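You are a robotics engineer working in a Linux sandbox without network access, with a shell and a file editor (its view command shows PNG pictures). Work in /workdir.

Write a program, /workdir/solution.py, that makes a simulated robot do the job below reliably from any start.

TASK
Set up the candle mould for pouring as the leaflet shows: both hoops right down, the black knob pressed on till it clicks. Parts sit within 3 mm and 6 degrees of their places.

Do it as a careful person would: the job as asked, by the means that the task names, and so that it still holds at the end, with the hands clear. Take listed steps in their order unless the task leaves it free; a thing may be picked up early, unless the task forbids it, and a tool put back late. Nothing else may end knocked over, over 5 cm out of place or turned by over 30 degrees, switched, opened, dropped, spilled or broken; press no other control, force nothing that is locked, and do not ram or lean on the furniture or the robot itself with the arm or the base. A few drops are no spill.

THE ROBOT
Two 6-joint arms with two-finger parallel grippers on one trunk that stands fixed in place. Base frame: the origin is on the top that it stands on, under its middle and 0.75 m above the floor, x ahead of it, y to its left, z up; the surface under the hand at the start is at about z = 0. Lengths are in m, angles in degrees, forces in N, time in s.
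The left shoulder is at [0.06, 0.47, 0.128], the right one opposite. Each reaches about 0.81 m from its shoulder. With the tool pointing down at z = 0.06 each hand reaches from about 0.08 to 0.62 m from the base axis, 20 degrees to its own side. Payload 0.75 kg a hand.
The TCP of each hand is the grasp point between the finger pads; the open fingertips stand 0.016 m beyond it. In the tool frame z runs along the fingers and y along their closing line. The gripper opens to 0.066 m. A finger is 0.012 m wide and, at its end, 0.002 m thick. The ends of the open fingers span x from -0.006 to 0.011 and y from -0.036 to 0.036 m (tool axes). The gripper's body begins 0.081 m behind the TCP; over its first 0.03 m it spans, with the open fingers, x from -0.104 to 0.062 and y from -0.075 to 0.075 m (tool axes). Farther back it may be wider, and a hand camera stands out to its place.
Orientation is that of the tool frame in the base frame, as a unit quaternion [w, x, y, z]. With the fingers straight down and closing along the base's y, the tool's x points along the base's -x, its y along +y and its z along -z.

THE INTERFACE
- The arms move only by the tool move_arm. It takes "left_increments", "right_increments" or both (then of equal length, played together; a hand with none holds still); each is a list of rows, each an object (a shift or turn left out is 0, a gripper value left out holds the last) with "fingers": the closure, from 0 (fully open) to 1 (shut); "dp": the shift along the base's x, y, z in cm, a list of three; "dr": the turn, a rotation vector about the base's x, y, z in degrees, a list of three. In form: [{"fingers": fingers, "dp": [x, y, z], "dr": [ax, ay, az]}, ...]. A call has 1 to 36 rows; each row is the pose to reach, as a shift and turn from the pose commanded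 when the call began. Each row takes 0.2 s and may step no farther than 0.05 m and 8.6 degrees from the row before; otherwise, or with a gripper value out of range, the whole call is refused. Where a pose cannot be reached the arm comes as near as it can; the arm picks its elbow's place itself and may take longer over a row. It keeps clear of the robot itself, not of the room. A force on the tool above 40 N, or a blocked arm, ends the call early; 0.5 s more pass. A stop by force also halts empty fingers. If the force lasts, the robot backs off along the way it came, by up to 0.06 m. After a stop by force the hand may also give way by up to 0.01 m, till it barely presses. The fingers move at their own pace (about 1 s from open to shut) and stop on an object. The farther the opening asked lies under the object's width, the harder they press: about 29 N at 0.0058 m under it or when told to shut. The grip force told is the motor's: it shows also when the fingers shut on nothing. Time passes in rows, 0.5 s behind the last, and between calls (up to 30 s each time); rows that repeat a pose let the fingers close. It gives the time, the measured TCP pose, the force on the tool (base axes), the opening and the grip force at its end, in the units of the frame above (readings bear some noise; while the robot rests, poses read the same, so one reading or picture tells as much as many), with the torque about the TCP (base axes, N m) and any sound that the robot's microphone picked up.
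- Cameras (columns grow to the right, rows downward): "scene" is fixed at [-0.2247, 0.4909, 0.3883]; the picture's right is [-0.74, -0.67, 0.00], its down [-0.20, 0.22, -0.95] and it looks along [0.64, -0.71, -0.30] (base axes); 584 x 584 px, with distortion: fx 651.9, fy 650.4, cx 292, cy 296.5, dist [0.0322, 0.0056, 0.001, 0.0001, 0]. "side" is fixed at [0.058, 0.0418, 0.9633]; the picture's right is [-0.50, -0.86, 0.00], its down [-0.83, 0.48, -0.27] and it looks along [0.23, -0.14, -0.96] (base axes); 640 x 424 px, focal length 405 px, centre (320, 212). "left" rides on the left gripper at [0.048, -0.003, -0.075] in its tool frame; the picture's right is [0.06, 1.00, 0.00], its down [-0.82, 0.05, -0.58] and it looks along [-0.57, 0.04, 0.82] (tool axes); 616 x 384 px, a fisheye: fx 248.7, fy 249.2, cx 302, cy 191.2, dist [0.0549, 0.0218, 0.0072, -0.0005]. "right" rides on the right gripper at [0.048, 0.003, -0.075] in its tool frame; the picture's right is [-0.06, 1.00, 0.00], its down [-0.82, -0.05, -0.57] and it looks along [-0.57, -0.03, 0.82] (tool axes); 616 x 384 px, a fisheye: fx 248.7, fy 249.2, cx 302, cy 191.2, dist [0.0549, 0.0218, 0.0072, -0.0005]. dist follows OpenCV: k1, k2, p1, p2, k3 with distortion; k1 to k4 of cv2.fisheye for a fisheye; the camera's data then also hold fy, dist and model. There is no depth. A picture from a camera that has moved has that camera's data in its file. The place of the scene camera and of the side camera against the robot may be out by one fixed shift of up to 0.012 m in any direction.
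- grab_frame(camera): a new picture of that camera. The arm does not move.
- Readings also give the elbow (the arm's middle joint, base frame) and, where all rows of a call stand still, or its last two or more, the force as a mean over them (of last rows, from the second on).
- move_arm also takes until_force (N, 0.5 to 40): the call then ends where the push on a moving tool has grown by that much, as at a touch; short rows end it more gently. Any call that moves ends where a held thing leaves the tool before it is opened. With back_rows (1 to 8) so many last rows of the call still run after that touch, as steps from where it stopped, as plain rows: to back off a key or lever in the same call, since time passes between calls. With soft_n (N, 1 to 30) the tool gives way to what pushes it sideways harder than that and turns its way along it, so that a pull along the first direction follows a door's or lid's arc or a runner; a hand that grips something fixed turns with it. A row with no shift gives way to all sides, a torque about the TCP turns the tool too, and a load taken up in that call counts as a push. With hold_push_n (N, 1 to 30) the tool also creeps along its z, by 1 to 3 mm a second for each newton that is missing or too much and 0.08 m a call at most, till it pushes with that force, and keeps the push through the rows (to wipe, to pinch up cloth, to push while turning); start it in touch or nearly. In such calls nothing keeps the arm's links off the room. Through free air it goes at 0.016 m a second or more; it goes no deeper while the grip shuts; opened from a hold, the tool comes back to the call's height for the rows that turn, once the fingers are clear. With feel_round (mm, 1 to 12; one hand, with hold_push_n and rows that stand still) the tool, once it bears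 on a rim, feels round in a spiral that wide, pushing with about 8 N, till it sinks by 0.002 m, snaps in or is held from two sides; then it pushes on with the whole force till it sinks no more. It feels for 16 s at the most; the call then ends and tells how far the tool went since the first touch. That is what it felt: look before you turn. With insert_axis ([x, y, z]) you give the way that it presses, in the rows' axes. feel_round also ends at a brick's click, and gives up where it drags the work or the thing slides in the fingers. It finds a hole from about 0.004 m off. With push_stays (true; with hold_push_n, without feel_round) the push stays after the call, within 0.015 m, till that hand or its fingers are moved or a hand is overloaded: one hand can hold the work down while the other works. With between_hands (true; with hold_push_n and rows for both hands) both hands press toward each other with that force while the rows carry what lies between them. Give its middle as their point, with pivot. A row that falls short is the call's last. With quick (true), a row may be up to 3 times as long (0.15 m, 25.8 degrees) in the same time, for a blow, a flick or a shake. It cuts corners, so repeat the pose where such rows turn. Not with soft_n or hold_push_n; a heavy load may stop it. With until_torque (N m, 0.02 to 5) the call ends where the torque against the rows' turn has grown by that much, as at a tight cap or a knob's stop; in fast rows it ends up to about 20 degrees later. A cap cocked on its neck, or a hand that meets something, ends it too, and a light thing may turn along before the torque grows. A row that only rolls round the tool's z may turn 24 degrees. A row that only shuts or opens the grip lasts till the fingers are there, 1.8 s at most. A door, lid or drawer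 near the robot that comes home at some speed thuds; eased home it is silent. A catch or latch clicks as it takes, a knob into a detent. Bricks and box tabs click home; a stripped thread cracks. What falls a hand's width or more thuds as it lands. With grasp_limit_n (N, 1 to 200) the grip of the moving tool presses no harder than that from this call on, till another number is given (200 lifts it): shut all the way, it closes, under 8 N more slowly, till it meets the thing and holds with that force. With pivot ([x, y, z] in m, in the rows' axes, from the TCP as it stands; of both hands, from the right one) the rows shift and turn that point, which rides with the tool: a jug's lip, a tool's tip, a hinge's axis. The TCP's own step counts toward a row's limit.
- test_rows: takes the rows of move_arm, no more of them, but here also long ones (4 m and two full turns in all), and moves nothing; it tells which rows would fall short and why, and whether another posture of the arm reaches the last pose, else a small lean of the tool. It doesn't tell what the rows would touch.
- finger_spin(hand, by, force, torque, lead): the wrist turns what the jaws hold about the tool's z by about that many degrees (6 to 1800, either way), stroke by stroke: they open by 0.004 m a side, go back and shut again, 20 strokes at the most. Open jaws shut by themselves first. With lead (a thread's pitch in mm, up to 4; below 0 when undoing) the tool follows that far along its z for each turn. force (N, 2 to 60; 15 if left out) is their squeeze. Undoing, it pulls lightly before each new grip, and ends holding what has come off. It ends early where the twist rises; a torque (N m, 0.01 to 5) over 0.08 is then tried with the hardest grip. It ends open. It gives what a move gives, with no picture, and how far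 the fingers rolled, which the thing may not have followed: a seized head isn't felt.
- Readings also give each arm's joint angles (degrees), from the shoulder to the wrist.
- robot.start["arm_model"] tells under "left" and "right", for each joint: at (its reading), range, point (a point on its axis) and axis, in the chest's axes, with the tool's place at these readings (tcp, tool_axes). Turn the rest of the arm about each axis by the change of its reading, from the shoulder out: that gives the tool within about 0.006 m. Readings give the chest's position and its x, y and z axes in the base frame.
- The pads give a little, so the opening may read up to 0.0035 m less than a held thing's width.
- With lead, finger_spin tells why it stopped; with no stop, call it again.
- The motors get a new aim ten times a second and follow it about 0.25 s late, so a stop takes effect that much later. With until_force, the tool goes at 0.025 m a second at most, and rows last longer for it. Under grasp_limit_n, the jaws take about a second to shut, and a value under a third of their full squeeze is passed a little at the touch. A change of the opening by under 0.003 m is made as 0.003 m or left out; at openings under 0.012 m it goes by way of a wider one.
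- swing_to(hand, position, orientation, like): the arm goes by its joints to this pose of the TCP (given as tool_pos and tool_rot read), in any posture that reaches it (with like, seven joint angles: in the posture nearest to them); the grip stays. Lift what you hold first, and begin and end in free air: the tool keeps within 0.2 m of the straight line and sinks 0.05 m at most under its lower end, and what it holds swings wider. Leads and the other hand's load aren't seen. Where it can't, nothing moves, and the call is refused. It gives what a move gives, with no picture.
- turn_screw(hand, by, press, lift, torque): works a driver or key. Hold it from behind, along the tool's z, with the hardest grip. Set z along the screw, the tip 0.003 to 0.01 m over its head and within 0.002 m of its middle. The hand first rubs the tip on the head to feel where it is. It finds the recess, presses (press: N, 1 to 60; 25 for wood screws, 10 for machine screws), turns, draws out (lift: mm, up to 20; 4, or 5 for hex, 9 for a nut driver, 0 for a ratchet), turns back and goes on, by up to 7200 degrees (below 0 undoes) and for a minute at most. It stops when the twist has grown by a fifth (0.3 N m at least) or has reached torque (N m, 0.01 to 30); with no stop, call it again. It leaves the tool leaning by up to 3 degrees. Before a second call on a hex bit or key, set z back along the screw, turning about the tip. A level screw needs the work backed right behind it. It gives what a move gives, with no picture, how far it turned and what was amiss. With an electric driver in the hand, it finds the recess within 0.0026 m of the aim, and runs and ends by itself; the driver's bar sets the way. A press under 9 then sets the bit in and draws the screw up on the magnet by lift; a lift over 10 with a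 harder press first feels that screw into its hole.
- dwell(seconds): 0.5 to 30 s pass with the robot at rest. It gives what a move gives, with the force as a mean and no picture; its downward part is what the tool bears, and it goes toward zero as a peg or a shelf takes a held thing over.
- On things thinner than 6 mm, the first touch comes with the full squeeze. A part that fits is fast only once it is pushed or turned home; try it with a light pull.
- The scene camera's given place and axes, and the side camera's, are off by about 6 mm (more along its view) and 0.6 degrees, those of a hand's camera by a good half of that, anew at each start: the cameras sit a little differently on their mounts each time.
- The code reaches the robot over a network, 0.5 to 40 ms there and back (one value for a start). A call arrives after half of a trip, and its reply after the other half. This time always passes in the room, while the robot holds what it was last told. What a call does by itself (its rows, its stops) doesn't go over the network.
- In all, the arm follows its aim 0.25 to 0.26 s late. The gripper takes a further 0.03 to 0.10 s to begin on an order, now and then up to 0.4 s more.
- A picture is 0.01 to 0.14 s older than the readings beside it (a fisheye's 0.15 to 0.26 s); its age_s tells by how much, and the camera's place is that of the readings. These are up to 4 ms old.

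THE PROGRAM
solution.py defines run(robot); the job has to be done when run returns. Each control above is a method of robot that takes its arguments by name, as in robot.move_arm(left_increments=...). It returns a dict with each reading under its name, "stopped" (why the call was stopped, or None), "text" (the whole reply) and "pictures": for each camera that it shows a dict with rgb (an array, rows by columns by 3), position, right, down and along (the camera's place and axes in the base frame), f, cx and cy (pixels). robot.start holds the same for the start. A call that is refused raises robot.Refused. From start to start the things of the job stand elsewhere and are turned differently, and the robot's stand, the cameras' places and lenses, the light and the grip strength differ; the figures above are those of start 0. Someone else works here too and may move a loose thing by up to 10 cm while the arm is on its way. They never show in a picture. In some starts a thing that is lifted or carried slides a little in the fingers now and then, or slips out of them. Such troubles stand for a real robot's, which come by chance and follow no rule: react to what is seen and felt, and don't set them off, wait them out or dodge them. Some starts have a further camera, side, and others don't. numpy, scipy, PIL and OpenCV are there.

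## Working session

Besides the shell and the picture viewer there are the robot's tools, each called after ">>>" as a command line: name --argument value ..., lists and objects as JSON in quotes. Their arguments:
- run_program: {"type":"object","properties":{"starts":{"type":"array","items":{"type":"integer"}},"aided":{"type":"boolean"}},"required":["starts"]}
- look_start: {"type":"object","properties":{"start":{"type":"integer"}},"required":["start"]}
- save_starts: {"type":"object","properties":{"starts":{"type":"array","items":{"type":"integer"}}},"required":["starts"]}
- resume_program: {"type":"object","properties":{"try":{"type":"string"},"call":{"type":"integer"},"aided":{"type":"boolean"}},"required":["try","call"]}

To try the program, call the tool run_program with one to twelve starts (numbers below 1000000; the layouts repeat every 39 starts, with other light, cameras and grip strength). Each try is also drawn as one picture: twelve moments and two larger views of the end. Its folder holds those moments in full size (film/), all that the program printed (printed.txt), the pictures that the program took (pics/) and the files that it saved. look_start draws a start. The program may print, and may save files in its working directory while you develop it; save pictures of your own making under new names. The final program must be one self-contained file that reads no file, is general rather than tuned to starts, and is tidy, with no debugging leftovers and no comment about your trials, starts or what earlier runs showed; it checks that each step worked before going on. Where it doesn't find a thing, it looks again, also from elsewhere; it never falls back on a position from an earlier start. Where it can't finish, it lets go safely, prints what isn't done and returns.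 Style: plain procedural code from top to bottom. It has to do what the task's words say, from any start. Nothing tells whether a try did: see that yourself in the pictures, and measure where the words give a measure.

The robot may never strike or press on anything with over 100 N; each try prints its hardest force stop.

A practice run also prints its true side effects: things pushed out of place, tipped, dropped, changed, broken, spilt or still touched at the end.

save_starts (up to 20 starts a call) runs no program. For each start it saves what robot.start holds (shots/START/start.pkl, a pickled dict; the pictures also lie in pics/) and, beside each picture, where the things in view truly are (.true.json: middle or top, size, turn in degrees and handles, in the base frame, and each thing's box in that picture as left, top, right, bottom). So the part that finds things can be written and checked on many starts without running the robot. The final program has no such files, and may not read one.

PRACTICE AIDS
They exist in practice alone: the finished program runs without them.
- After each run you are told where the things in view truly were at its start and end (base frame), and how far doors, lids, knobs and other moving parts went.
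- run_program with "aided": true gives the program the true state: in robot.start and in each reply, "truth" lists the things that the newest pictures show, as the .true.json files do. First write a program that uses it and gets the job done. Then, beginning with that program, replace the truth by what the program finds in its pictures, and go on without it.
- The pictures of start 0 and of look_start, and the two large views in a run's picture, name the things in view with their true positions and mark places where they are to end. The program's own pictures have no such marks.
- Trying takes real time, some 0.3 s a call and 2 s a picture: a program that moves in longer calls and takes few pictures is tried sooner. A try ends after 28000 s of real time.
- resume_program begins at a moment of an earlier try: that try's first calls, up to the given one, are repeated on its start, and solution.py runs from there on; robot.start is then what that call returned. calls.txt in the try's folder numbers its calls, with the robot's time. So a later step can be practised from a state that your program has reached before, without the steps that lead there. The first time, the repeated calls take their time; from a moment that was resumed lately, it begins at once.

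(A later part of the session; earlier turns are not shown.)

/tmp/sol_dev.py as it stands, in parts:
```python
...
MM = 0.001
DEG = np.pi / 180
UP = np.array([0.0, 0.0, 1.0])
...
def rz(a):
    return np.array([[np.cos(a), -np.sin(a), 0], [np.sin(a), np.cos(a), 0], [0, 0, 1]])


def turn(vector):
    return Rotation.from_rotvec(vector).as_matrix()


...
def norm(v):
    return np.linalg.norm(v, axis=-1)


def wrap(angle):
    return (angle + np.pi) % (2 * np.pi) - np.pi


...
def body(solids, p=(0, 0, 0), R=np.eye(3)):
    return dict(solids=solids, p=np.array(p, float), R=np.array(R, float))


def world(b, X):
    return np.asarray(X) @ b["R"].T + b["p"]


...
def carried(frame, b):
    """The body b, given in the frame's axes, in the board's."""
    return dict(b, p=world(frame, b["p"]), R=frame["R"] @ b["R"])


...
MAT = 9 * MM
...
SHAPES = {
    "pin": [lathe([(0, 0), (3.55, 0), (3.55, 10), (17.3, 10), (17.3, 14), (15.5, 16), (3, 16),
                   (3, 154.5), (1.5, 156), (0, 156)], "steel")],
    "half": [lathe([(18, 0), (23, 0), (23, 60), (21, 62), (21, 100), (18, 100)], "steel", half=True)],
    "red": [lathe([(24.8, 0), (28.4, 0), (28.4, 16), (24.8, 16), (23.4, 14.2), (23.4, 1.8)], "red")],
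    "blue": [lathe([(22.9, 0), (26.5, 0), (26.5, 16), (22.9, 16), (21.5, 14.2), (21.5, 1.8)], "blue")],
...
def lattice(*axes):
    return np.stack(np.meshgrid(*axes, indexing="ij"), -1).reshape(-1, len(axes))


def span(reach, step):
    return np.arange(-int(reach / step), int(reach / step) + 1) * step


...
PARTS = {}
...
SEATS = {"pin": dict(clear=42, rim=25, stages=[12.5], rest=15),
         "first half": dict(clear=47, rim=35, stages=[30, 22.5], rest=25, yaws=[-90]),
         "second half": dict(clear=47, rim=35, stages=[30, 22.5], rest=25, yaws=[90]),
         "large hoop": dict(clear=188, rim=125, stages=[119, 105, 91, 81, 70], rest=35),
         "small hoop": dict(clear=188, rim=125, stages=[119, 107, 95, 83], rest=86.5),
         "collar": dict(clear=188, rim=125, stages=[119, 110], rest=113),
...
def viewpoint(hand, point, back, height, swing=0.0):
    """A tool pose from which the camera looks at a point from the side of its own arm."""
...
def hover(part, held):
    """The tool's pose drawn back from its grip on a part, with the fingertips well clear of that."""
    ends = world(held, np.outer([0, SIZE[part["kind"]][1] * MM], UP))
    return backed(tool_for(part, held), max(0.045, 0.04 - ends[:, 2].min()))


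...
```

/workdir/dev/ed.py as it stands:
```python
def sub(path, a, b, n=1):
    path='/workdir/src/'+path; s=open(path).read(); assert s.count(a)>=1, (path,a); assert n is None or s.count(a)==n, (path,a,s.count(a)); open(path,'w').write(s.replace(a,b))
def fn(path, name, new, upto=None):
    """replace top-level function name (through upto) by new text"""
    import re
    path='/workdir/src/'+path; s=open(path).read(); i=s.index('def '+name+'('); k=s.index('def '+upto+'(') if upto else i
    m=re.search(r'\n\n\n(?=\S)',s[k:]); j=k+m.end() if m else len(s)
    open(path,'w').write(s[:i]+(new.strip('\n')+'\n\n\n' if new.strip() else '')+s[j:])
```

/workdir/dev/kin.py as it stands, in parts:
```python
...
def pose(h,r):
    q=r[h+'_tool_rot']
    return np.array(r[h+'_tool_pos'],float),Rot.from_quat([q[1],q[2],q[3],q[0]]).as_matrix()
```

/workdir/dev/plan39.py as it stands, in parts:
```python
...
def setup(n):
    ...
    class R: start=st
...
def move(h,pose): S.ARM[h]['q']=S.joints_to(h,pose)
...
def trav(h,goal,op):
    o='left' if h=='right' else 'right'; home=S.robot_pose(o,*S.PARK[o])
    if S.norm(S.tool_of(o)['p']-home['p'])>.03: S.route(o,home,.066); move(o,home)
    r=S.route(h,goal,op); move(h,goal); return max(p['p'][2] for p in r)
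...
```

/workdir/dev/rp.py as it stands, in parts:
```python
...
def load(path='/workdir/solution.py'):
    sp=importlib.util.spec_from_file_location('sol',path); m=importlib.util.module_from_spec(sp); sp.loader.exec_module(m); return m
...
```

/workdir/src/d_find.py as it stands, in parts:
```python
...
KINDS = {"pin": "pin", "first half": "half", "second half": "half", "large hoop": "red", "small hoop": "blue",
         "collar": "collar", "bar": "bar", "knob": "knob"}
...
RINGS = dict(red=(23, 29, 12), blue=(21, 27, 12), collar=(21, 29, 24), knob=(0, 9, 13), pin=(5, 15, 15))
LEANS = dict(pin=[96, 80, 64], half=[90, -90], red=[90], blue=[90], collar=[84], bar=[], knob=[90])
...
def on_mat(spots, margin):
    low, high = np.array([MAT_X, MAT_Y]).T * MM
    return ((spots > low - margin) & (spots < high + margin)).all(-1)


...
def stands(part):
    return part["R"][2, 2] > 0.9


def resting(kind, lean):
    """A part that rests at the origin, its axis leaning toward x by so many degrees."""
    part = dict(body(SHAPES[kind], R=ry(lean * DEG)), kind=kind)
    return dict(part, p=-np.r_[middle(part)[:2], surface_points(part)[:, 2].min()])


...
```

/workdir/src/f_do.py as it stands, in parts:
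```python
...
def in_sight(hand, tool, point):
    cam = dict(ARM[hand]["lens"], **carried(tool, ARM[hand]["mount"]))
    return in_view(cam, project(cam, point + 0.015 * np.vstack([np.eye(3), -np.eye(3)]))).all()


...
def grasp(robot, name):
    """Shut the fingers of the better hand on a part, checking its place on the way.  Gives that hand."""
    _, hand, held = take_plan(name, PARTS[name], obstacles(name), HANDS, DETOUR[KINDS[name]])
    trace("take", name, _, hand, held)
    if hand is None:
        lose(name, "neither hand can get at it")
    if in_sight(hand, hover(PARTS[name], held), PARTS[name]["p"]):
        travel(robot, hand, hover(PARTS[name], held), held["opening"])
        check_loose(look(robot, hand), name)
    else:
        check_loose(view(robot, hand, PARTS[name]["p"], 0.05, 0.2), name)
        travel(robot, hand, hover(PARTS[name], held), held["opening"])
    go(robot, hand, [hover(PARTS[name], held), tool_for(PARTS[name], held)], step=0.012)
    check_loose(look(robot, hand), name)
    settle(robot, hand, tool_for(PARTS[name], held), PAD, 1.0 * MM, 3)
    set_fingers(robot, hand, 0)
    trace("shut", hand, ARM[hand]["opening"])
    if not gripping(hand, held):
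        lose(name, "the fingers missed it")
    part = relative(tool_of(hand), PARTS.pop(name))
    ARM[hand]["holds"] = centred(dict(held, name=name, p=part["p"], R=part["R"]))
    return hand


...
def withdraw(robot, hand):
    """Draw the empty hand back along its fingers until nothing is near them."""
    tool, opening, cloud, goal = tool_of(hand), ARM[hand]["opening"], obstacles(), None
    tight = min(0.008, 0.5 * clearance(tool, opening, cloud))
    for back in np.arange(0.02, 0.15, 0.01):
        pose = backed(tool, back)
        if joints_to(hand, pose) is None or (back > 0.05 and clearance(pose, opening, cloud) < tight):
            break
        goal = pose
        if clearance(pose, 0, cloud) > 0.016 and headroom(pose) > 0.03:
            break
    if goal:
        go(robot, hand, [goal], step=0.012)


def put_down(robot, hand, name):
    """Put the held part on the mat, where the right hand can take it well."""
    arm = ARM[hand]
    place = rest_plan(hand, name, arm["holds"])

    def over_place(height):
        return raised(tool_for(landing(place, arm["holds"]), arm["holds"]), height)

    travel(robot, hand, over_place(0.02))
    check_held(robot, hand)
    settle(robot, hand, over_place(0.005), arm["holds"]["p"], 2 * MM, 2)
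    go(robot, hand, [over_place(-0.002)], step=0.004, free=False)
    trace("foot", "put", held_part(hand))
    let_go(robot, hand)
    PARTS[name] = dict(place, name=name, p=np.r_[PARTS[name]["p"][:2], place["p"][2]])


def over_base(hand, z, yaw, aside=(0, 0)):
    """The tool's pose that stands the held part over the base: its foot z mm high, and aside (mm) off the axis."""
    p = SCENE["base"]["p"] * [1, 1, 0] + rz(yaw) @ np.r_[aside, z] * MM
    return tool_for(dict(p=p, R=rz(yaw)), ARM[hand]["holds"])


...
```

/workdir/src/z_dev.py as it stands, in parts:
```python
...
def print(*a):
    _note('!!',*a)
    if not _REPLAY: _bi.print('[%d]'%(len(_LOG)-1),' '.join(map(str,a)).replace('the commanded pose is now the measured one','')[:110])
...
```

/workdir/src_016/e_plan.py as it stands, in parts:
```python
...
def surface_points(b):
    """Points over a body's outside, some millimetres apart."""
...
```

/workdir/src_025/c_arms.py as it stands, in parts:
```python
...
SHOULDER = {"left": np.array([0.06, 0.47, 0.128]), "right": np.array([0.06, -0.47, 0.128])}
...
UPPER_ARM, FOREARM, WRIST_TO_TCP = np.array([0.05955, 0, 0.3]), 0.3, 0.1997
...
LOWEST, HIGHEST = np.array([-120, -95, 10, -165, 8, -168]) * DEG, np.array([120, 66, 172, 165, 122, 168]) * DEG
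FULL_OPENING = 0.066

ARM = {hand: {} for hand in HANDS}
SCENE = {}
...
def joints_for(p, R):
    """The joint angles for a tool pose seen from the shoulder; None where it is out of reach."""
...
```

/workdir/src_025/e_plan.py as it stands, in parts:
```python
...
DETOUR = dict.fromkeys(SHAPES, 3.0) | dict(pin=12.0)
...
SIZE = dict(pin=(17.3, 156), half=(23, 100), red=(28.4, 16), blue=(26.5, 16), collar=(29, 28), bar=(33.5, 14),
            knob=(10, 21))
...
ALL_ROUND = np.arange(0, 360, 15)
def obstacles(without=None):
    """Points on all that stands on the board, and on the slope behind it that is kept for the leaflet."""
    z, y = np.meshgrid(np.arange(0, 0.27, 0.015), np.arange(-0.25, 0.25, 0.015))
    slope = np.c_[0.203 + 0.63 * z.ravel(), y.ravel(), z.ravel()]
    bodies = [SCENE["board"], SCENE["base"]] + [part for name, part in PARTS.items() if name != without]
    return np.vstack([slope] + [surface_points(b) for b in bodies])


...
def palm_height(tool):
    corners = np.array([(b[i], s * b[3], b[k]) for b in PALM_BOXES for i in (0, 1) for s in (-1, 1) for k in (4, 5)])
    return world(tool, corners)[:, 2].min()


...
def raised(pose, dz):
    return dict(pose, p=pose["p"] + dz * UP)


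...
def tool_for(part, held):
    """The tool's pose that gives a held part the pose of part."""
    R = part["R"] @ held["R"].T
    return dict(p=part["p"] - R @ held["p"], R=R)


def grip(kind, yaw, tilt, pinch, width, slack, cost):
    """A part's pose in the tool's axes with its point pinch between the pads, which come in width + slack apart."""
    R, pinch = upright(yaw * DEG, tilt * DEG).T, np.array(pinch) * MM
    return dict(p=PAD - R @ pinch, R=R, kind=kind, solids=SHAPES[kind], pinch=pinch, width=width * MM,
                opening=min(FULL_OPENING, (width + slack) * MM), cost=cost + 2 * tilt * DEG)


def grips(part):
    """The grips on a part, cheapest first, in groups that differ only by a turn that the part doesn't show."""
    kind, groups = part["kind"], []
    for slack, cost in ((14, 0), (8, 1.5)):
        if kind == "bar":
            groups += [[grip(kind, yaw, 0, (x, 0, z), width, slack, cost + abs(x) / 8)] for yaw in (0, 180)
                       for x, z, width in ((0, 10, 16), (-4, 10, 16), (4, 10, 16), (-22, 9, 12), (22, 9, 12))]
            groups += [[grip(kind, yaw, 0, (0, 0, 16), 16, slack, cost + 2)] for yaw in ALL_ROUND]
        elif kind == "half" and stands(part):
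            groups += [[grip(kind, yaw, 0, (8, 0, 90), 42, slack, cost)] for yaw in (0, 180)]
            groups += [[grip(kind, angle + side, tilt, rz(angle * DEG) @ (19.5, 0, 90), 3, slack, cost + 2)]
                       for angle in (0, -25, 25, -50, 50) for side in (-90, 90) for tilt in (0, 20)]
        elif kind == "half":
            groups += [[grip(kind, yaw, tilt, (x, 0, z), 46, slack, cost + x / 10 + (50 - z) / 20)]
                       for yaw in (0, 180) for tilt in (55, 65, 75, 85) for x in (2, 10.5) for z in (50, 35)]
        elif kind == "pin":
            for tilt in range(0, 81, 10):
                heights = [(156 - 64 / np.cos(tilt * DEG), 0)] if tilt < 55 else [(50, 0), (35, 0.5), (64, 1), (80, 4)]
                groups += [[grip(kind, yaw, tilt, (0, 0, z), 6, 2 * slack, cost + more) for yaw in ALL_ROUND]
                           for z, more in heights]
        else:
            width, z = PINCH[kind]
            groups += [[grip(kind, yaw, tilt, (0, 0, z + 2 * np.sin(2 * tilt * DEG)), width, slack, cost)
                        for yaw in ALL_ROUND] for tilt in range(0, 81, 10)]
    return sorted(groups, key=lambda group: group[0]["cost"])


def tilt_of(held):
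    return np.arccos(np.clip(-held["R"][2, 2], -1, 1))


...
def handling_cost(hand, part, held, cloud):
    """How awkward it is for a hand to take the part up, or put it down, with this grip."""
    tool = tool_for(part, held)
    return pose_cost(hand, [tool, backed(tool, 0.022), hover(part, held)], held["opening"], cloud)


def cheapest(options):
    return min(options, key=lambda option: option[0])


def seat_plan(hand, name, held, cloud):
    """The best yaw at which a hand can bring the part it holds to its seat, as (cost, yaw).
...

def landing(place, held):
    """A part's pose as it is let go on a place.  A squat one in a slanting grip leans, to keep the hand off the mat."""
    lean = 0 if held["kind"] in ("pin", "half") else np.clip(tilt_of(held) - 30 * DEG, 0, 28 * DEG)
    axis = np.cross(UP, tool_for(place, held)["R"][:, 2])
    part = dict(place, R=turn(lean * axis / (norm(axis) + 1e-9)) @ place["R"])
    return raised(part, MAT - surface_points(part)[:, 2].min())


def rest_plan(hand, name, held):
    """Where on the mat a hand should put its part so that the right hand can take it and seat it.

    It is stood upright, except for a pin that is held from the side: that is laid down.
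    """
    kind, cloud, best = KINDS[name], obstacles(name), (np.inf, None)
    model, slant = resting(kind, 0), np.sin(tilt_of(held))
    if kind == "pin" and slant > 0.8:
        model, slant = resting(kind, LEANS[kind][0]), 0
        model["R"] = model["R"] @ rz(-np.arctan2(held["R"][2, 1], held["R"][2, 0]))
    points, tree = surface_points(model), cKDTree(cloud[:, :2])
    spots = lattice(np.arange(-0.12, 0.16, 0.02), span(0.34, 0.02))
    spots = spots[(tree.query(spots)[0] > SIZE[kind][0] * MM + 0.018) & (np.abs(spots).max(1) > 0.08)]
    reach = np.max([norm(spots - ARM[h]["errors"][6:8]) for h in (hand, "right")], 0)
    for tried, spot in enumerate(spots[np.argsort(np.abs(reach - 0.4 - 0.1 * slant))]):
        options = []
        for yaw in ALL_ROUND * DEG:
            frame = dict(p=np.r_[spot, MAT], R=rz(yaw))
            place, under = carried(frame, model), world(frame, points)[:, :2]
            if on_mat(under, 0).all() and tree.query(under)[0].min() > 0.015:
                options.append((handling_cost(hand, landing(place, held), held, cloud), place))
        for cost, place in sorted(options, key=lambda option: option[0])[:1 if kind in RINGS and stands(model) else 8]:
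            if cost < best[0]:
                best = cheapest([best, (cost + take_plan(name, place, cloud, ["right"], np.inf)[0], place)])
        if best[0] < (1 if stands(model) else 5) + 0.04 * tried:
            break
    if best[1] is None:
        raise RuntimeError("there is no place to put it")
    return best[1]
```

View /workdir/pics/m.png

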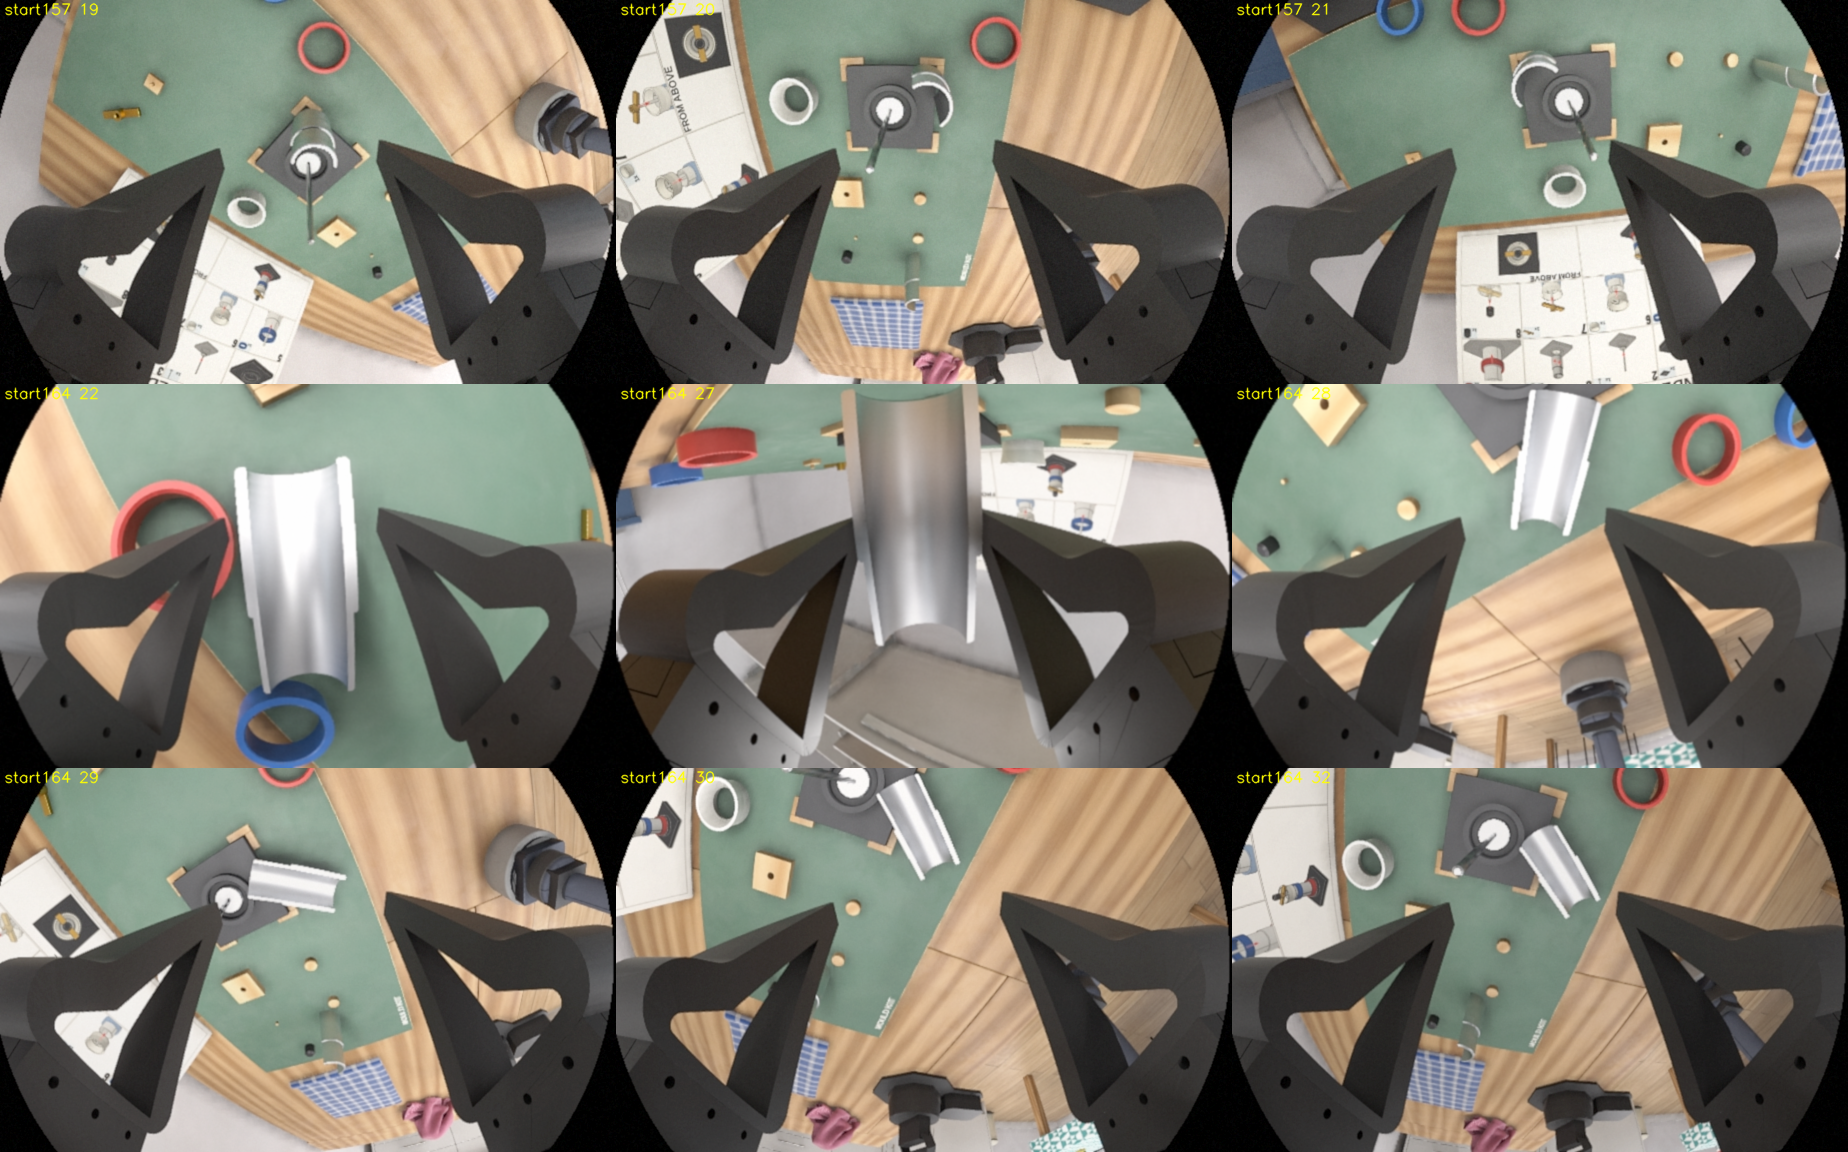

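```bash
cd /workdir/dev; cat rp.py | head -30; python3 - <<'E'
from rp import *
S=load()
L=pickle.load(open('../runs/027_start164/log.pkl','rb'))
for i in (95,96,97):
    n,k,r=L[i]; w,x,y,z=r['right_tool_rot']; R=S.Rotation.from_quat([x,y,z,w]).as_matrix(); p=np.array(r['right_tool_pos'])
    print(i,n,p,R[:,2].round(2),'wrist',(p-0.2*R[:,2]).round(3),r['right_elbow'],r['right_joint angles'])
print(L[97][1]['right_increments'])
print(L[97][2]['text'][-400:])
E
grep -l "robot's body\|out of reach" ../runs/0{19,2}*/notes.txt | head -20; grep -h "out of reach" ../runs/0*/notes.txt | cut -c1-200 | head
```

```text
import pickle,sys,os,numpy as np,cv2,importlib.util
from PIL import Image
np.set_printoptions(precision=2,suppress=True,linewidth=200)
os.environ['REPLAY']='1'
def load(path='/workdir/solution.py'):
    sp=importlib.util.spec_from_file_location('sol',path); m=importlib.util.module_from_spec(sp); sp.loader.exec_module(m); return m
class End(BaseException): pass
class Fake:
    Refused=type('Refused',(Exception,),{})
    def __init__(s,run): s.L=pickle.load(open(f'/workdir/runs/{run}/log.pkl','rb')); s.start=s.L[0][2]; s.i=0
    def __getattr__(s,n):
        def call(**k):
            s.i+=1
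            if s.i>=len(s.L) or s.L[s.i][0]!=n: print('replay ends at',s.i,n); raise End()
            return s.L[s.i][2]
        return call
def draw(cam,sets,s=2,box=None,gamma=0.8,text=''):
    x0,y0,x1,y1=box or (0,0,616,384)
    im=(255*(np.clip(cam['img'][y0:y1,x0:x1],0,255)/255.)**gamma).astype(np.uint8)
    im=cv2.resize(im,None,fx=s,fy=s,interpolation=cv2.INTER_CUBIC)
    for uv,col in sets:
        for u,v in uv:
            if abs(u)<2000 and abs(v)<2000: cv2.circle(im,(int(((u-x0+.5)*s-.5)*16),int(((v-y0+.5)*s-.5)*16)),10,col,-1,cv2.LINE_AA,4)
    cv2.putText(im,text,(4,14),0,.5,(255,255,0),1,cv2.LINE_AA)
    return im
def tile(ims,cols,out='/workdir/pics/m.png'):
    w=max(i.shape[1] for i in ims);h=max(i.shape[0] for i in ims)
    W=np.zeros((h*((len(ims)+cols-1)//cols),w*min(cols,len(ims)),3),np.uint8)
    for k,im in enumerate(ims): W[(k//cols)*h:(k//cols)*h+im.shape[0],(k%cols)*w:(k%cols)*w+im.shape[1]]=im if im.ndim==3 else im[...,None]
    Image.fromarray(W).save(out)
95 move_arm [ 0.24 -0.05  0.07] [ 0.85 -0.47 -0.23] wrist [0.07 0.05 0.12] [0.0649, -0.2049, 0.2809] [89.0, 48.8, 0.0, 73.7, -62.9, 105.1, 130.4]
96 move_arm [ 0.24 -0.05  0.07] [ 0.85 -0.47 -0.23] wrist [0.07 0.05 0.12] [0.0649, -0.2049, 0.2809] [88.9, 48.8, 0.0, 73.7, -62.8, 105.0, 130.4]
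97 move_arm [ 0.22 -0.03  0.08] [ 0.85 -0.47 -0.23] wrist [0.05 0.06 0.12] [0.053, -0.2012, 0.2729] [91.5, 50.4, 0.0, 69.1, -61.9, 108.5, 128.5]
[{'dp': [-0.6919916612326604, 0.36431465536246876, -0.3693423589764704], 'dr': [-0.564094120030514, 0.2670754787085475, 0.28719517835733205]}, {'dp': [-1.2850784960864088, 0.6707330592869876, -0.20743776551738896], 'dr': [-0.545701252184093, 0.2570204759176674, 0.2503544061632487]}, {'dp': [-2.0011670711640757, 1.0611701578808752, 0.015542496802223305], 'dr': [-0.5203705284025846, 0.19017099805810486, 0.24235415006535474]}, {'dp': [-2.8147802327149503, 1.5039055921723943, 0.26936275670187276], 'dr': [-0.48761793711878526, 0.14659495623956587, 0.22214894686068773]}, {'dp': [-3.6794794015590107, 1.9733452803213758, 0.5396208562423767], 'dr': [-0.44888648386659596, 0.13850022691672798, 0.18866918648487602]}, {'dp': [-4.5438732876245504, 2.4413901462303933, 0.8102371162139111], 'dr': [-0.40691678838935497, 0.17023644253442238, 0.14385556672606836]}, {'dp': [-5.3566482071426, 2.8802452075409546, 1.0650407253696377], 'dr': [-0.3652137527289746, 0.23679489370929915, 0.0922637792207165]}, {'dp': [-6.071571557097021, 3.265157501658722, 1.2893876912935773], 'dr': [-0.32728752206313694, 0.3250319216314749, 0.03994398173525536]}, {'dp': [-6.647506112967226, 3.5805395403242457, 1.4800744448146255], 'dr': [-0.29293905880597354, 0.38704303141351254, 0.004722314449321432]}, {'dp': [-7.033249001657965, 3.8368352478601597, 1.6830408584939707], 'dr': [-0.24263382503328046, 0.21315163718009905, 0.061195052070887455]}, {'dp': [-7.033249001657965, 3.8368352478601597, 1.6830408584939707], 'dr': [-0.24263382503327932, 0.21315163718010055, 0.061195052070887455]}, {'dp': [-7.033249001657965, 3.8368352478601597, 1.6830408584939707], 'dr': [-0.24263382503327932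, 0.21315163718010055, 0.061195052070887455]}, {'dp': [-6.7586073652877054, 3.7358467849080146, 2.124956459039841], 'dr': [0.37318502872365744, 0.19083638313041285, -0.22735593557571646]}]
gles: [91.5, 50.4, 0.0, 69.1, -61.9, 108.5, 128.5]
right_elbow: [0.053, -0.2012, 0.2729]
right hand out of reach, approached as far as the arm can: row 5 (row 5: the arm would meet the robot's body; short by 0.013 m and 0.0 degrees)
right joints allow a turn about the tool's z of: [40.0, -300.0]
chest position: [-0.0, -0.0001, 0.1279]
chest axes: [[1.0, 0.0, 0.0], [0.0, 1.0, 0.0], [0.0, 0.0, 1.0]]
../runs/027_start164/notes.txt
  call 97 ["right hand out of reach, approached as far as the arm can: row 5 (row 5: the arm would meet the robot's body; short by 0.013 m and 0.0 degrees)"]
```

View /workdir/start0/pics/000_side.png

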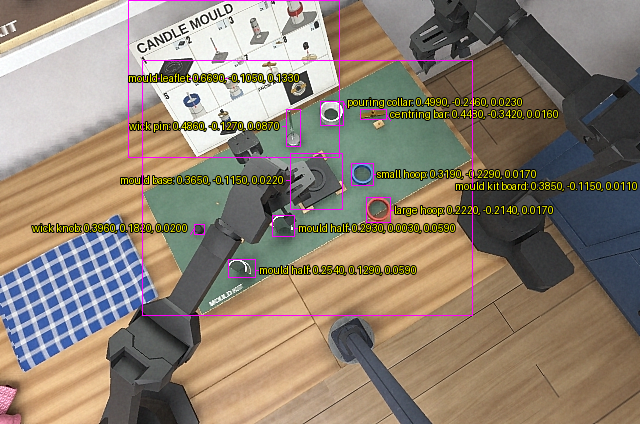

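```bash
cd /workdir; cp -r src src_028; python3 - <<'E'
import sys; sys.path.insert(0,'dev')
from ed import sub, fn
sub('c_arms.py','''FULL_OPENING = 0.066
''','''FULL_OPENING = 0.066
TRUNK_GAP = 0.08
''')
fn('c_arms.py','joints_to','''
def meets_trunk(hand, p, R):
    """Whether the forearm comes too near the trunk's post for a tool pose seen from the shoulder."""
    wrist, post = (p - WRIST_TO_TCP * R[:, 2])[:2], -SHOULDER[hand][:2]
    return norm(post - wrist * np.clip(post @ wrist / (wrist @ wrist), 0, 1)) < TRUNK_GAP


def joints_to(hand, pose):
    """The joint readings at which the tool truly has this pose; None where it can't."""
    errors = ARM[hand]["errors"]
    p = pose["p"] - errors[6:9]
    q = joints_for(p, pose["R"])
    if q is None or q[2] < LOWEST[2] or meets_trunk(hand, p, pose["R"]):
        return None
    q = wrap(q - errors[:6])
    return q if (q >= LOWEST).all() and (q <= HIGHEST).all() else None
''')
sub('e_plan.py','cost=cost + 2 * tilt * DEG)','cost=cost + 2 * abs(tilt) * DEG)')
sub('e_plan.py','''            groups += [[grip(kind, yaw, tilt, (x, 0, z), 46, slack, cost + x / 10 + (50 - z) / 20)]
                       for yaw in (0, 180) for tilt in (55, 65, 75, 85) for x in (2, 10.5) for z in (50, 35)]
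''','''            slants = [(tilt * way, z) for tilt in range(55, 126, 10) for way in (1, -1) for z in (35, 50, 74)]
            groups += [[grip(kind, yaw, tilt, (x, 0, z), 46 - 3 * (z > 60), slack, cost + x / 10 + abs(50 - z) / 20)]
                       for yaw in (0, 180) for x in (2, 10.5) for tilt, z in slants]
''')
fn('e_plan.py','take_plan','''
def landing(place, held):
    """A part's pose as it is let go on a place.  A squat one in a slanting grip leans, to keep the hand off the mat."""
    lean = 0 if held["kind"] in ("pin", "half") else np.clip(tilt_of(held) - 30 * DEG, 0, 28 * DEG)
    axis = np.cross(UP, tool_for(place, held)["R"][:, 2])
    part = dict(place, R=turn(lean * axis / (norm(axis) + 1e-9)) @ place["R"])
    return raised(part, MAT - surface_points(part)[:, 2].min())


def detours(held):
    """How often a part must be put down if this grip can't seat it: twice for a half that it can't even stand up."""
    return 2 if held["kind"] == "half" and palm_height(tool_for(dict(p=0 * UP, R=np.eye(3)), held)) < 0.012 else 1


def take_plan(name, part, cloud, hands, most_detours):
    """The best hand and grip for a part, as (cost, hand, grip); one that can't seat it costs detours."""
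    best = (np.inf, None, None)
    for group in grips(part):
        detour = DETOUR[part["kind"]] * detours(group[0]) ** 2 if detours(group[0]) <= most_detours else np.inf
        for hand in hands:
            if group[0]["cost"] < best[0]:
                cost, held = cheapest((handling_cost(hand, part, held, cloud), held) for held in group)
                if cost + held["cost"] < best[0]:
                    cost += held["cost"] + min(seat_plan(hand, name, held, cloud)[0], detour)
                    best = cheapest([best, (cost, hand, held)])
    return best


def lying_as_held(held):
    """A long part at rest on its side, rolled so that the hand that holds it is above."""
    down = held["R"][2]
    if held["kind"] == "half":
        return resting("half", 90 if down[0] > 0 else -90)
    model = resting("pin", LEANS["pin"][0])
    return dict(model, R=model["R"] @ rz(-np.arctan2(down[1], down[0])))


def best_place(hand, name, held, model):
    """Where on the mat a hand should rest its part as the model does, so that it can be taken up better again."""
    kind, cloud, best = KINDS[name], obstacles(name), (np.inf, None)
    points, tree = surface_points(model), cKDTree(cloud[:, :2])
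    spots = lattice(np.arange(-0.12, 0.16, 0.02), span(0.34, 0.02))
    spots = spots[(tree.query(spots)[0] > SIZE[kind][0] * MM + 0.018) & (np.abs(spots).max(1) > 0.08)]
    reach = np.max([norm(spots - ARM[h]["errors"][6:8]) for h in (hand, "right")], 0)
    slant, more = np.sin(tilt_of(held)) * stands(model), int(kind == "half" and not stands(model))
    for tried, spot in enumerate(spots[np.argsort(np.abs(reach - 0.4 - 0.1 * slant))]):
        options = []
        for yaw in ALL_ROUND * DEG:
            frame = dict(p=np.r_[spot, MAT], R=rz(yaw))
            place, under = carried(frame, model), world(frame, points)[:, :2]
            if on_mat(under, 0).all() and tree.query(under)[0].min() > 0.015:
                options.append((handling_cost(hand, landing(place, held), held, cloud), place))
        for cost, place in sorted(options, key=lambda option: option[0])[:1 if kind in RINGS and stands(model) else 8]:
            if cost < best[0]:
                best = cheapest([best, (cost + take_plan(name, place, cloud, ["right"], more)[0], place)])
        if best[0] < (1 if stands(model) else 5) + 3 * more + 0.04 * tried:
            break
    return best[1]


def rest_plan(hand, name, held):
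    """Where a hand should put its part: upright if it can, else on its side, else back where it was."""
    sideways = held["kind"] in ("pin", "half") and np.sin(tilt_of(held)) > 0.8
    models = [] if sideways and (held["kind"] == "pin" or detours(held) > 1) else [resting(held["kind"], 0)]
    for model in models + ([lying_as_held(held)] if sideways else []):
        place = best_place(hand, name, held, model)
        if place:
            return place
    raise RuntimeError("there is no place to put it")
''',upto='rest_plan')
sub('f_do.py','HANDS, DETOUR[KINDS[name]])','HANDS, 2)')
E
./build.sh; cat dev/t19.py; ls runs/025_start*/mark_*.pkl | head -30
```

```text
"""graspability after a random displacement"""
from plan39 import *
def one(n):
    rng=np.random.default_rng(n); setup(n); out=[]; cnt=0
    for name,kind in S.KINDS.items():
        if name in S.PARTS and kind!='pin':
            base=S.PARTS[name]; cloud=S.obstacles(name); tree=S.cKDTree(cloud)
            for k in range(3):
                for t in range(200):
                    part=dict(S.standing(kind,base['p'][:2]+rng.uniform(-.04,.04,2),rng.uniform(0,6.3)),name=name)
                    g=tree.query(S.surface_points(part))[0].min()
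                    ring=S.norm(cloud[:,:2]-S.middle(part)[:2]).min()>(0.012 if kind in('half','bar','knob') else 0.03)
                    if .003<g<.012 and ring: break
                else: continue
                cnt+=1; cost,h,held=S.take_plan(name,part,cloud,S.HANDS,S.DETOUR[kind])
                if cost>8: out.append(f"{name} {(part['p'][:2]*1e3).round()} gap {g*1e3:.0f} cost {cost:.0f}")
        se=S.SEATS[name]; S.PARTS[name]=dict(S.body(S.SHAPES[kind],S.UP*se['rest']*1e-3,S.rz(np.radians(se.get('yaws',[0])[0]))),kind=kind,name=name)
    return n,cnt,out
if __name__=='__main__':
    with Pool(2) as p:
        for o in p.imap(one,[n for n in range(39) if n!=36]): print(*o)
runs/025_start128/mark_105.pkl
runs/025_start128/mark_109.pkl
runs/025_start128/mark_116.pkl
runs/025_start128/mark_130.pkl
runs/025_start128/mark_134.pkl
runs/025_start128/mark_136.pkl
runs/025_start128/mark_142.pkl
runs/025_start128/mark_148.pkl
runs/025_start128/mark_162.pkl
runs/025_start128/mark_166.pkl
runs/025_start128/mark_175.pkl
runs/025_start128/mark_187.pkl
runs/025_start128/mark_191.pkl
runs/025_start128/mark_199.pkl
runs/025_start128/mark_209.pkl
runs/025_start128/mark_213.pkl
runs/025_start128/mark_222.pkl
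runs/025_start128/mark_229.pkl
runs/025_start128/mark_237.pkl
runs/025_start128/mark_247.pkl
runs/025_start128/mark_25.pkl
runs/025_start128/mark_34.pkl
runs/025_start128/mark_43.pkl
runs/025_start128/mark_47.pkl
runs/025_start128/mark_56.pkl
runs/025_start128/mark_67.pkl
runs/025_start128/mark_71.pkl
runs/025_start128/mark_78.pkl
runs/025_start128/mark_84.pkl
runs/025_start128/mark_92.pkl
```

```bash
cd /workdir/dev; cat plan39.py
```

```text
from rp import *
import json,time
from multiprocessing import Pool
S=load(); S._HOOK[:]=[]
from t10 import truth,NAME
def setup(n):
    st=pickle.load(open(f'/workdir/shots/{n}/start.pkl','rb'))
    class R: start=st
    S.wake(R); T=truth(n); b=[np.array(t['centre']) for t in T if t['name']=='mould base'][0]*[1,1,0]
    for h in S.HANDS: S.ARM[h]['errors'][6:9]=S.SHOULDER[h]-b
    hs=[t for t in T if t['name']=='mould half']
    for name,kind in S.KINDS.items():
        t=hs.pop() if kind=='half' and hs else next((t for t in T if t['name']==NAME[kind] and kind!='half'),None)
        if t is None: print(n,'no',name); continue
        if kind=='pin' and t['p'][2]<0.07:
            ax=np.array({14:(-.995,.02,-.1),22:(.92,.02,.39),32:(.04,-.995,-.1)}[n]); R=S.rz(np.arctan2(ax[1],ax[0]))@S.ry(np.arccos(ax[2]))
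            S.PARTS[name]=dict(S.body(S.SHAPES[kind],t['p']-R[:,2]*.078,R),kind=kind,name=name); continue
        S.PARTS[name]=dict(S.standing(kind,t['p'][:2],np.radians(t['yaw'])),name=name)
    for h in S.HANDS: move(h,S.robot_pose(h,*S.PARK[h]))
def move(h,pose): S.ARM[h]['q']=S.joints_to(h,pose)
S.go=lambda robot,h,poses,**k: move(h,poses[-1])
def trav(h,goal,op):
    o='left' if h=='right' else 'right'; home=S.robot_pose(o,*S.PARK[o])
    if S.norm(S.tool_of(o)['p']-home['p'])>.03: S.route(o,home,.066); move(o,home)
    r=S.route(h,goal,op); move(h,goal); return max(p['p'][2] for p in r)
def one(n):
    setup(n); out=f'{n:2}'; t0=time.time()
    for name,kind in S.KINDS.items():
        out+=' |'
        if name in S.PARTS:
          try:
            for k in range(4):
                cost,h,held=S.take_plan(name,S.PARTS[name],S.obstacles(name),S.HANDS,S.DETOUR[kind])
                if h is None: out+=' NONE'; break
                tilt=np.degrees(np.arccos(-held['R'][2,2])); out+=f' {h[0].upper()}'+(f'{tilt:.0f}' if tilt>1 else '')+(f'({cost:.1f})' if cost%3>.7 or cost>6 else '')+('w' if held['width']<.004 else '')+('n' if held['opening']-held['width']<.0085 else '')
                hv=S.hover(S.PARTS[name],held)
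                if not S.in_sight(h,hv,S.PARTS[name]['p']): out+='v'; trav(h,S.viewpoint(h,S.PARTS[name]['p'],.05,.2),.066)
                trav(h,hv,held['opening']); move(h,S.raised(S.tool_for(S.PARTS.pop(name),held),.02)); S.ARM[h]['holds']=held=dict(held,name=name)
                c,yaw=S.seat_plan(h,name,held,S.obstacles(name))
                if c<=S.DETOUR[kind]:
                    trav(h,S.over_base(h,S.SEATS[name]['clear'],yaw,(55 if kind=="half" else 0,0)),held['width']); S.ARM[h]['holds']=None
                    se=S.SEATS[name]; S.PARTS[name]=dict(S.body(S.SHAPES[kind],S.UP*se['rest']*1e-3,S.rz(yaw)),kind=kind,name=name)
                    move(h,S.tool_for(dict(p=S.UP*se['stages'][-1]*1e-3,R=S.rz(yaw)),held)); S.withdraw(None,h); trav("right",S.viewpoint("right",S.PARTS[name]["p"],.09,.16 if se["rest"]<100 else .21,-35*S.DEG),.066); trav("right",S.viewpoint("right",S.PARTS[name]["p"],.09,.16 if se["rest"]<100 else .21,35*S.DEG),.066); break
                pl=S.rest_plan(h,name,held); trav(h,S.raised(S.tool_for(S.landing(pl,held),held),.02),held['width']); S.ARM[h]['holds']=None; S.PARTS[name]=dict(pl,name=name); move(h,S.hover(pl,held))
          except Exception as e:
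            import traceback; out+=' ERR '+str(e)[:40]+str([(f.name,f.lineno) for f in traceback.extract_tb(e.__traceback__)]); S.ARM[h]['holds']=None; move(h,S.robot_pose(h,*S.PARK[h]))
        else: out+=' -'
        se=S.SEATS[name]; S.PARTS[name]=dict(S.body(S.SHAPES[kind],S.UP*se['rest']*1e-3,S.rz(np.radians(se.get('yaws',[0])[0]))),kind=kind,name=name)
    return out+' %.0fs'%(time.time()-t0)
if __name__=='__main__':
    with Pool(2) as p:
        for o in p.imap(one,[int(a) for a in sys.argv[1:]] or [n for n in range(39) if n!=36]): print(o)
```

```bash
cd /workdir/dev; sed -i 's/S.HANDS,S.DETOUR\[kind\])/S.HANDS,2)/' plan39.py t19.py; cat > t26.py <<'E'
"""plan chain for a half lying at random places"""
from plan39 import *
def seat(name):
    se=S.SEATS[name]; S.PARTS[name]=dict(S.body(S.SHAPES[S.KINDS[name]],S.UP*se['rest']*1e-3,S.rz(np.radians(se.get('yaws',[0])[0]))),kind=S.KINDS[name],name=name)
def tl(held): return np.degrees(np.arctan2(held['R'][0,2],-held['R'][2,2]))
def chain(name):
    kind=S.KINDS[name]; out=''
    try:
        for k in range(6):
            cost,h,held=S.take_plan(name,S.PARTS[name],S.obstacles(name),S.HANDS,2)
            if h is None: return out+' NONE',False
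            out+=f" {h[0].upper()}{tl(held):.0f}z{held['pinch'][2]*1e3:.0f}{'w' if held['width']<.01 else ''}({cost:.0f})"
            hv=S.hover(S.PARTS[name],held)
            if not S.in_sight(h,hv,S.PARTS[name]['p']): out+='v'; trav(h,S.viewpoint(h,S.PARTS[name]['p'],.05,.2),.066)
            trav(h,hv,held['opening']); move(h,S.raised(S.tool_for(S.PARTS.pop(name),held),.02)); S.ARM[h]['holds']=held=dict(held,name=name)
            c,yaw=S.seat_plan(h,name,held,S.obstacles(name))
            if c<=S.DETOUR[kind]:
                trav(h,S.over_base(h,S.SEATS[name]['clear'],yaw,(55 if kind=="half" else 0,0)),held['width']); S.ARM[h]['holds']=None; return out,True
            pl=S.rest_plan(h,name,held); out+='>'+('S' if S.stands(pl) else 'L'); trav(h,S.raised(S.tool_for(S.landing(pl,held),held),.02),held['width']); S.ARM[h]['holds']=None; S.PARTS[name]=dict(pl,name=name); move(h,S.tool_for(S.landing(pl,held),held)); S.withdraw(None,h)
    except Exception as e:
        import traceback; return out+' ERR '+str(e)[:40]+str([(f.name,f.lineno) for f in traceback.extract_tb(e.__traceback__)][1:]),False
    return out+' LOOP',False
def place(a):
    n,k=a; rng=np.random.default_rng(n*100+k); setup(n); seat('pin'); name='first half'
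    if k%2: seat(name); name='second half'
    p0=S.PARTS[name]['p'][:2]; cloud=S.obstacles(name); tree=S.cKDTree(cloud)
    while True:
        c=p0*rng.uniform(.3,1)**.5+rng.normal(0,.04,2); m=S.resting('half',rng.choice([90,-90]))
        part=dict(S.carried(dict(p=np.r_[c,S.MAT],R=S.rz(rng.uniform(0,6.3))),m),name=name); P=S.surface_points(part)
        if S.on_mat(c,-.01) and tree.query(P)[0].min()>.004 and np.abs(P[:,:2]).max(1).min()>.054 and S.norm(cloud[:,:2]-c).min()>.02: break
    S.PARTS[name]=part; return name,c,part
def one(a):
    t0=time.time(); name,c,part=place(a); out,ok=chain(name)
    return ok,f"{a} {(c*1e3).round()} ax {part['R'][:2,2].round(1)} {'U' if part['R'][2,0]<0 else 'n'}{out} {time.time()-t0:.0f}s"
if __name__=='__main__':
    jobs=[tuple(map(int,a.split(','))) for a in sys.argv[1:]] or [(n,k) for n in range(39) if n!=36 for k in range(2)]
    with Pool(2) as p:
        R=list(p.imap(one,jobs))
    for ok,o in R: print(o)
    print(sum(ok for ok,o in R),len(R))
E
time python3 t26.py
```

```text
(0, 0) [-108.  243.] ax [ 0.4 -0.9] U L-95z50(16)v>L R-65z50(6)>S R0z90(0) 5s
(0, 1) [-64.  84.] ax [-1.   0.1] U L65z74(7)>S R0z90(0) 3s
(1, 0) [-111.   29.] ax [-0.5 -0.9] U R65z74(7)>S R0z90(0) 3s
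(1, 1) [-121.  306.] ax [-0.3  1. ] U L55z50(7)>S R0z90(0) 1s
(2, 0) [-137.  166.] ax [ 1.  -0.1] U R105z50(16)>L R-65z50(6)>S R0z90(0) 9s
(2, 1) [-115.   24.] ax [0.4 0.9] n R-65z50(7)>S R0z90(0) 10s
(3, 0) [-112.  196.] ax [ 1. -0.] U L-65z50(6)>S R0z90(0) 4s
(3, 1) [-129.   70.] ax [-0.5 -0.9] U R-65z50(6)>S R0z90(0) 13s
(4, 0) [-132.  285.] ax [1.  0.1] U L-55z50(6)>S R0z90(1) 4s
(4, 1) [-130.   65.] ax [0.6 0.8] U R-65z50(6)>S R0z90(0) 11s
(5, 0) [-126.  137.] ax [-0.9  0.3] n R-55z50(7)>S R0z90(0) 3s
(5, 1) [-67. 202.] ax [ 0.7 -0.8] U R65z74(8)>S R0z90(0) 12s
(6, 0) [-90.  56.] ax [0. 1.] n R-75z74(9)v>S R0z90(0) 5s
(6, 1) [-37. 284.] ax [ 0.7 -0.7] U L-65z50(6)>S R0z90(0) 2s
(7, 0) [-102.  118.] ax [ 0.9 -0.5] U R65z50(15)>L R55z50(7)>S R0z90(0) 6s
(7, 1) [-122.   11.] ax [ 0.9 -0.4] U R85z50(15)>L R-65z50(6)>S R0z90(0) 9s
(8, 0) [-131.  239.] ax [ 1.  -0.1] U L-55z50(5)>S R0z90(0) 4s
(8, 1) [-83.  51.] ax [ 0.1 -1. ] U R95z35(17)>L R-55z50(5)>S R0z90(0) 14s
(9, 0) [-104.  176.] ax [-0.1  1. ] n L-65z50(7)>S R0z90(0) 4s
(9, 1) [-119.   55.] ax [-1.   0.3] U R-65z50(6)>S R0z90(0) 3s
(10, 0) [-117.   -1.] ax [0.1 1. ] U R-65z50(6)>S R0z90(0) 3s
(10, 1) [-93. 112.] ax [-0.2  1. ] n L65z74(8)>S R0z90(0) 3s
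(11, 0) [-132.  222.] ax [0.7 0.8] U L-65z50(6)>S R0z90(1) 5s
(11, 1) [-115.  135.] ax [-0.8  0.6] n R-65z50(7)>S R0z90(0) 11s
(12, 0) [-104.   70.] ax [ 0.2 -1. ] U R-65z50(7)>S R0z90(0) 3s
(12, 1) [-114.  169.] ax [-0.5  0.8] U L55z50(7)>S R0z90(0) 2s
(13, 0) [-123.   29.] ax [-0.7  0.7] U R-55z50(6)>S R0z90(0) 5s
(13, 1) [-122.   32.] ax [0.9 0.5] n R95z50(17)>L L55z50(6)>S R0z90(0) 3s
(14, 0) [-89. -28.] ax [0.2 1. ] U L55z50(11)>S R0z90(1) 5s
(14, 1) [-46. 176.] ax [0.9 0.4] n NONE 0s
(15, 0) [ 28. 251.] ax [-0.4  0.9] n L75z35(17)>L R-65z50(7)>S R0z90(0) 7s
(15, 1) [-121.   53.] ax [-0.2 -1. ] U R55z50(7)>S R0z90(0) 2s
(16, 0) [-95. 303.] ax [-0.9 -0.5] n L-55z50(7)>S R0z90(0) 3s
(16, 1) [-118. -157.] ax [0.8 0.6] n R-75z35(22)>L L55z50(6)>S R0z90(0) 3s
(17, 0) [ 31. 288.] ax [-1. -0.] U L-65z50(6)>S R0z90(0) 5s
(17, 1) [-80. 127.] ax [ 0.3 -1. ] U R75z74(17)>L R-65z50(6)>S R0z90(0) 11s
(18, 0) [-114.  197.] ax [-0.2  1. ] n L-65z50(8)>S R0z90(1) 6s
(18, 1) [-120.   82.] ax [0.3 1. ] U L55z50(6)>S R0z90(0) 1s
(19, 0) [-131.  124.] ax [0.9 0.5] n L65z50(16)>L L-65z50(7)>S R0z90(1) 7s
(19, 1) [-16.  96.] ax [1.  0.1] U R-85z74(9)v>S R0z90(0) 13s
(20, 0) [-70.  93.] ax [0.9 0.4] U L-65z50(8)>S R0z90(0) 3s
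(20, 1) [-104.  108.] ax [-1. -0.] n L-65z50(7)>S R0z90(0) 2s
(21, 0) [ -2. 310.] ax [ 0.5 -0.9] n L-65z50(6)>S R0z90(0) 4s
(21, 1) [-110.    1.] ax [ 0.3 -1. ] U R-65z50(7)>S R0z90(0) 8s
(22, 0) [-117.  136.] ax [-0.9 -0.4] n L115z35(18)>L R55z50(6)>S R0z90(0) 9s
(22, 1) [-115.   46.] ax [0.7 0.7] U R-65z50(6)>S R0z90(0) 11s
(23, 0) [-100.  240.] ax [ 0.4 -0.9] n L-105z50(17)v>L R-65z50(7)>S R0z90(0) 4s
(23, 1) [-64.  94.] ax [1.  0.3] n L-65z50(16)>S R0z90(0) 2s
(24, 0) [-87. 217.] ax [ 0.8 -0.6] U L-65z50(6)>S R0z90(0) 4s
(24, 1) [-123.   88.] ax [-0.2  1. ] U L55z50(6)>S R0z90(0) 2s
(25, 0) [-109.   99.] ax [-0.9 -0.5] n R105z50(17)>L R-55z50(6)>S R0z90(0) 8s
(25, 1) [-133.   16.] ax [0.9 0.4] n R85z50(17)>L R-55z50(6)>S R0z90(0) 5s
(26, 0) [-96. 196.] ax [0.1 1. ] U L-65z50(6)>S R0z90(1) 5s
(26, 1) [-103.   62.] ax [-0.2  1. ] U R-65z50(6)>S R0z90(0) 12s
(27, 0) [-83. 163.] ax [0.8 0.5] n L-55z35(10)>S R0z90(0) 7s
(27, 1) [-112.  129.] ax [0.9 0.5] U L-55z50(6)>S R0z90(0) 2s
(28, 0) [-131.  219.] ax [0.7 0.7] U L-85z74(15)v>S R0z90(0) 5s
(28, 1) [-32. 298.] ax [1.  0.3] U L-55z50(6)>S R0z90(0) 2s
(29, 0) [-91. 223.] ax [-0.5  0.8] U L55z50(7)>S R0z90(0) 2s
(29, 1) [-135.  -63.] ax [-0.7  0.7] n L55z50(6)>S R0z90(0) 3s
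(30, 0) [-122.  139.] ax [ 0.2 -1. ] U R-65z50(7)>S R0z90(0) 4s
(30, 1) [-85. 138.] ax [-0.5  0.9] n L65z74(8)>S R0z90(1) 4s
(31, 0) [-128.   27.] ax [ 1.  -0.1] U R75z50(16)>L R-65z50(6)>S R0z90(0) 7s
(31, 1) [-95. 140.] ax [ 0.4 -0.9] n R65z74(11)>S R0z90(0) 2s
(32, 0) [ -1. 299.] ax [ 1. -0.] U L-55z50(5)>S R0z90(0) 3s
(32, 1) [-87. 111.] ax [ 0.4 -0.9] n R85z74(17)>L R-65z50(7)>S R0z90(0) 13s
(33, 0) [-95.  92.] ax [ 1.  -0.1] n R-65z50(8)>S R0z90(0) 6s
(33, 1) [-101.  136.] ax [-0.8  0.6] n R-55z50(7)>S R0z90(0) 10s
(34, 0) [-40. 298.] ax [0.3 0.9] U L-65z50(6)>S R0z90(0) 4s
(34, 1) [-123.   80.] ax [ 0.3 -1. ] n R-75z74(13)v>S R0z90(0) 12s
(35, 0) [-114.   16.] ax [-0.9  0.5] U R-55z50(6)>S R0z90(0) 4s
(35, 1) [-77. 163.] ax [ 0.1 -1. ] U L-85z74(11)v>S R0z90(1) 6s
(37, 0) [-95. 129.] ax [-0.2  1. ] n L95z50(18)>L R55z50(6)>S R0z90(0) 8s
(37, 1) [-112.   89.] ax [ 0.3 -1. ] n R75z50(16)>L R-55z50(6)>S R0z90(0) 11s
(38, 0) [-96. 151.] ax [-0.5 -0.8] U L-65z50(6)>S R0z90(0) 2s
(38, 1) [-103.  247.] ax [-0.2 -1. ] U R55z50(5)>S R0z90(0) 10s
75 76
real	3m38.203s
user	7m5.488s
sys	0m0.216s
```

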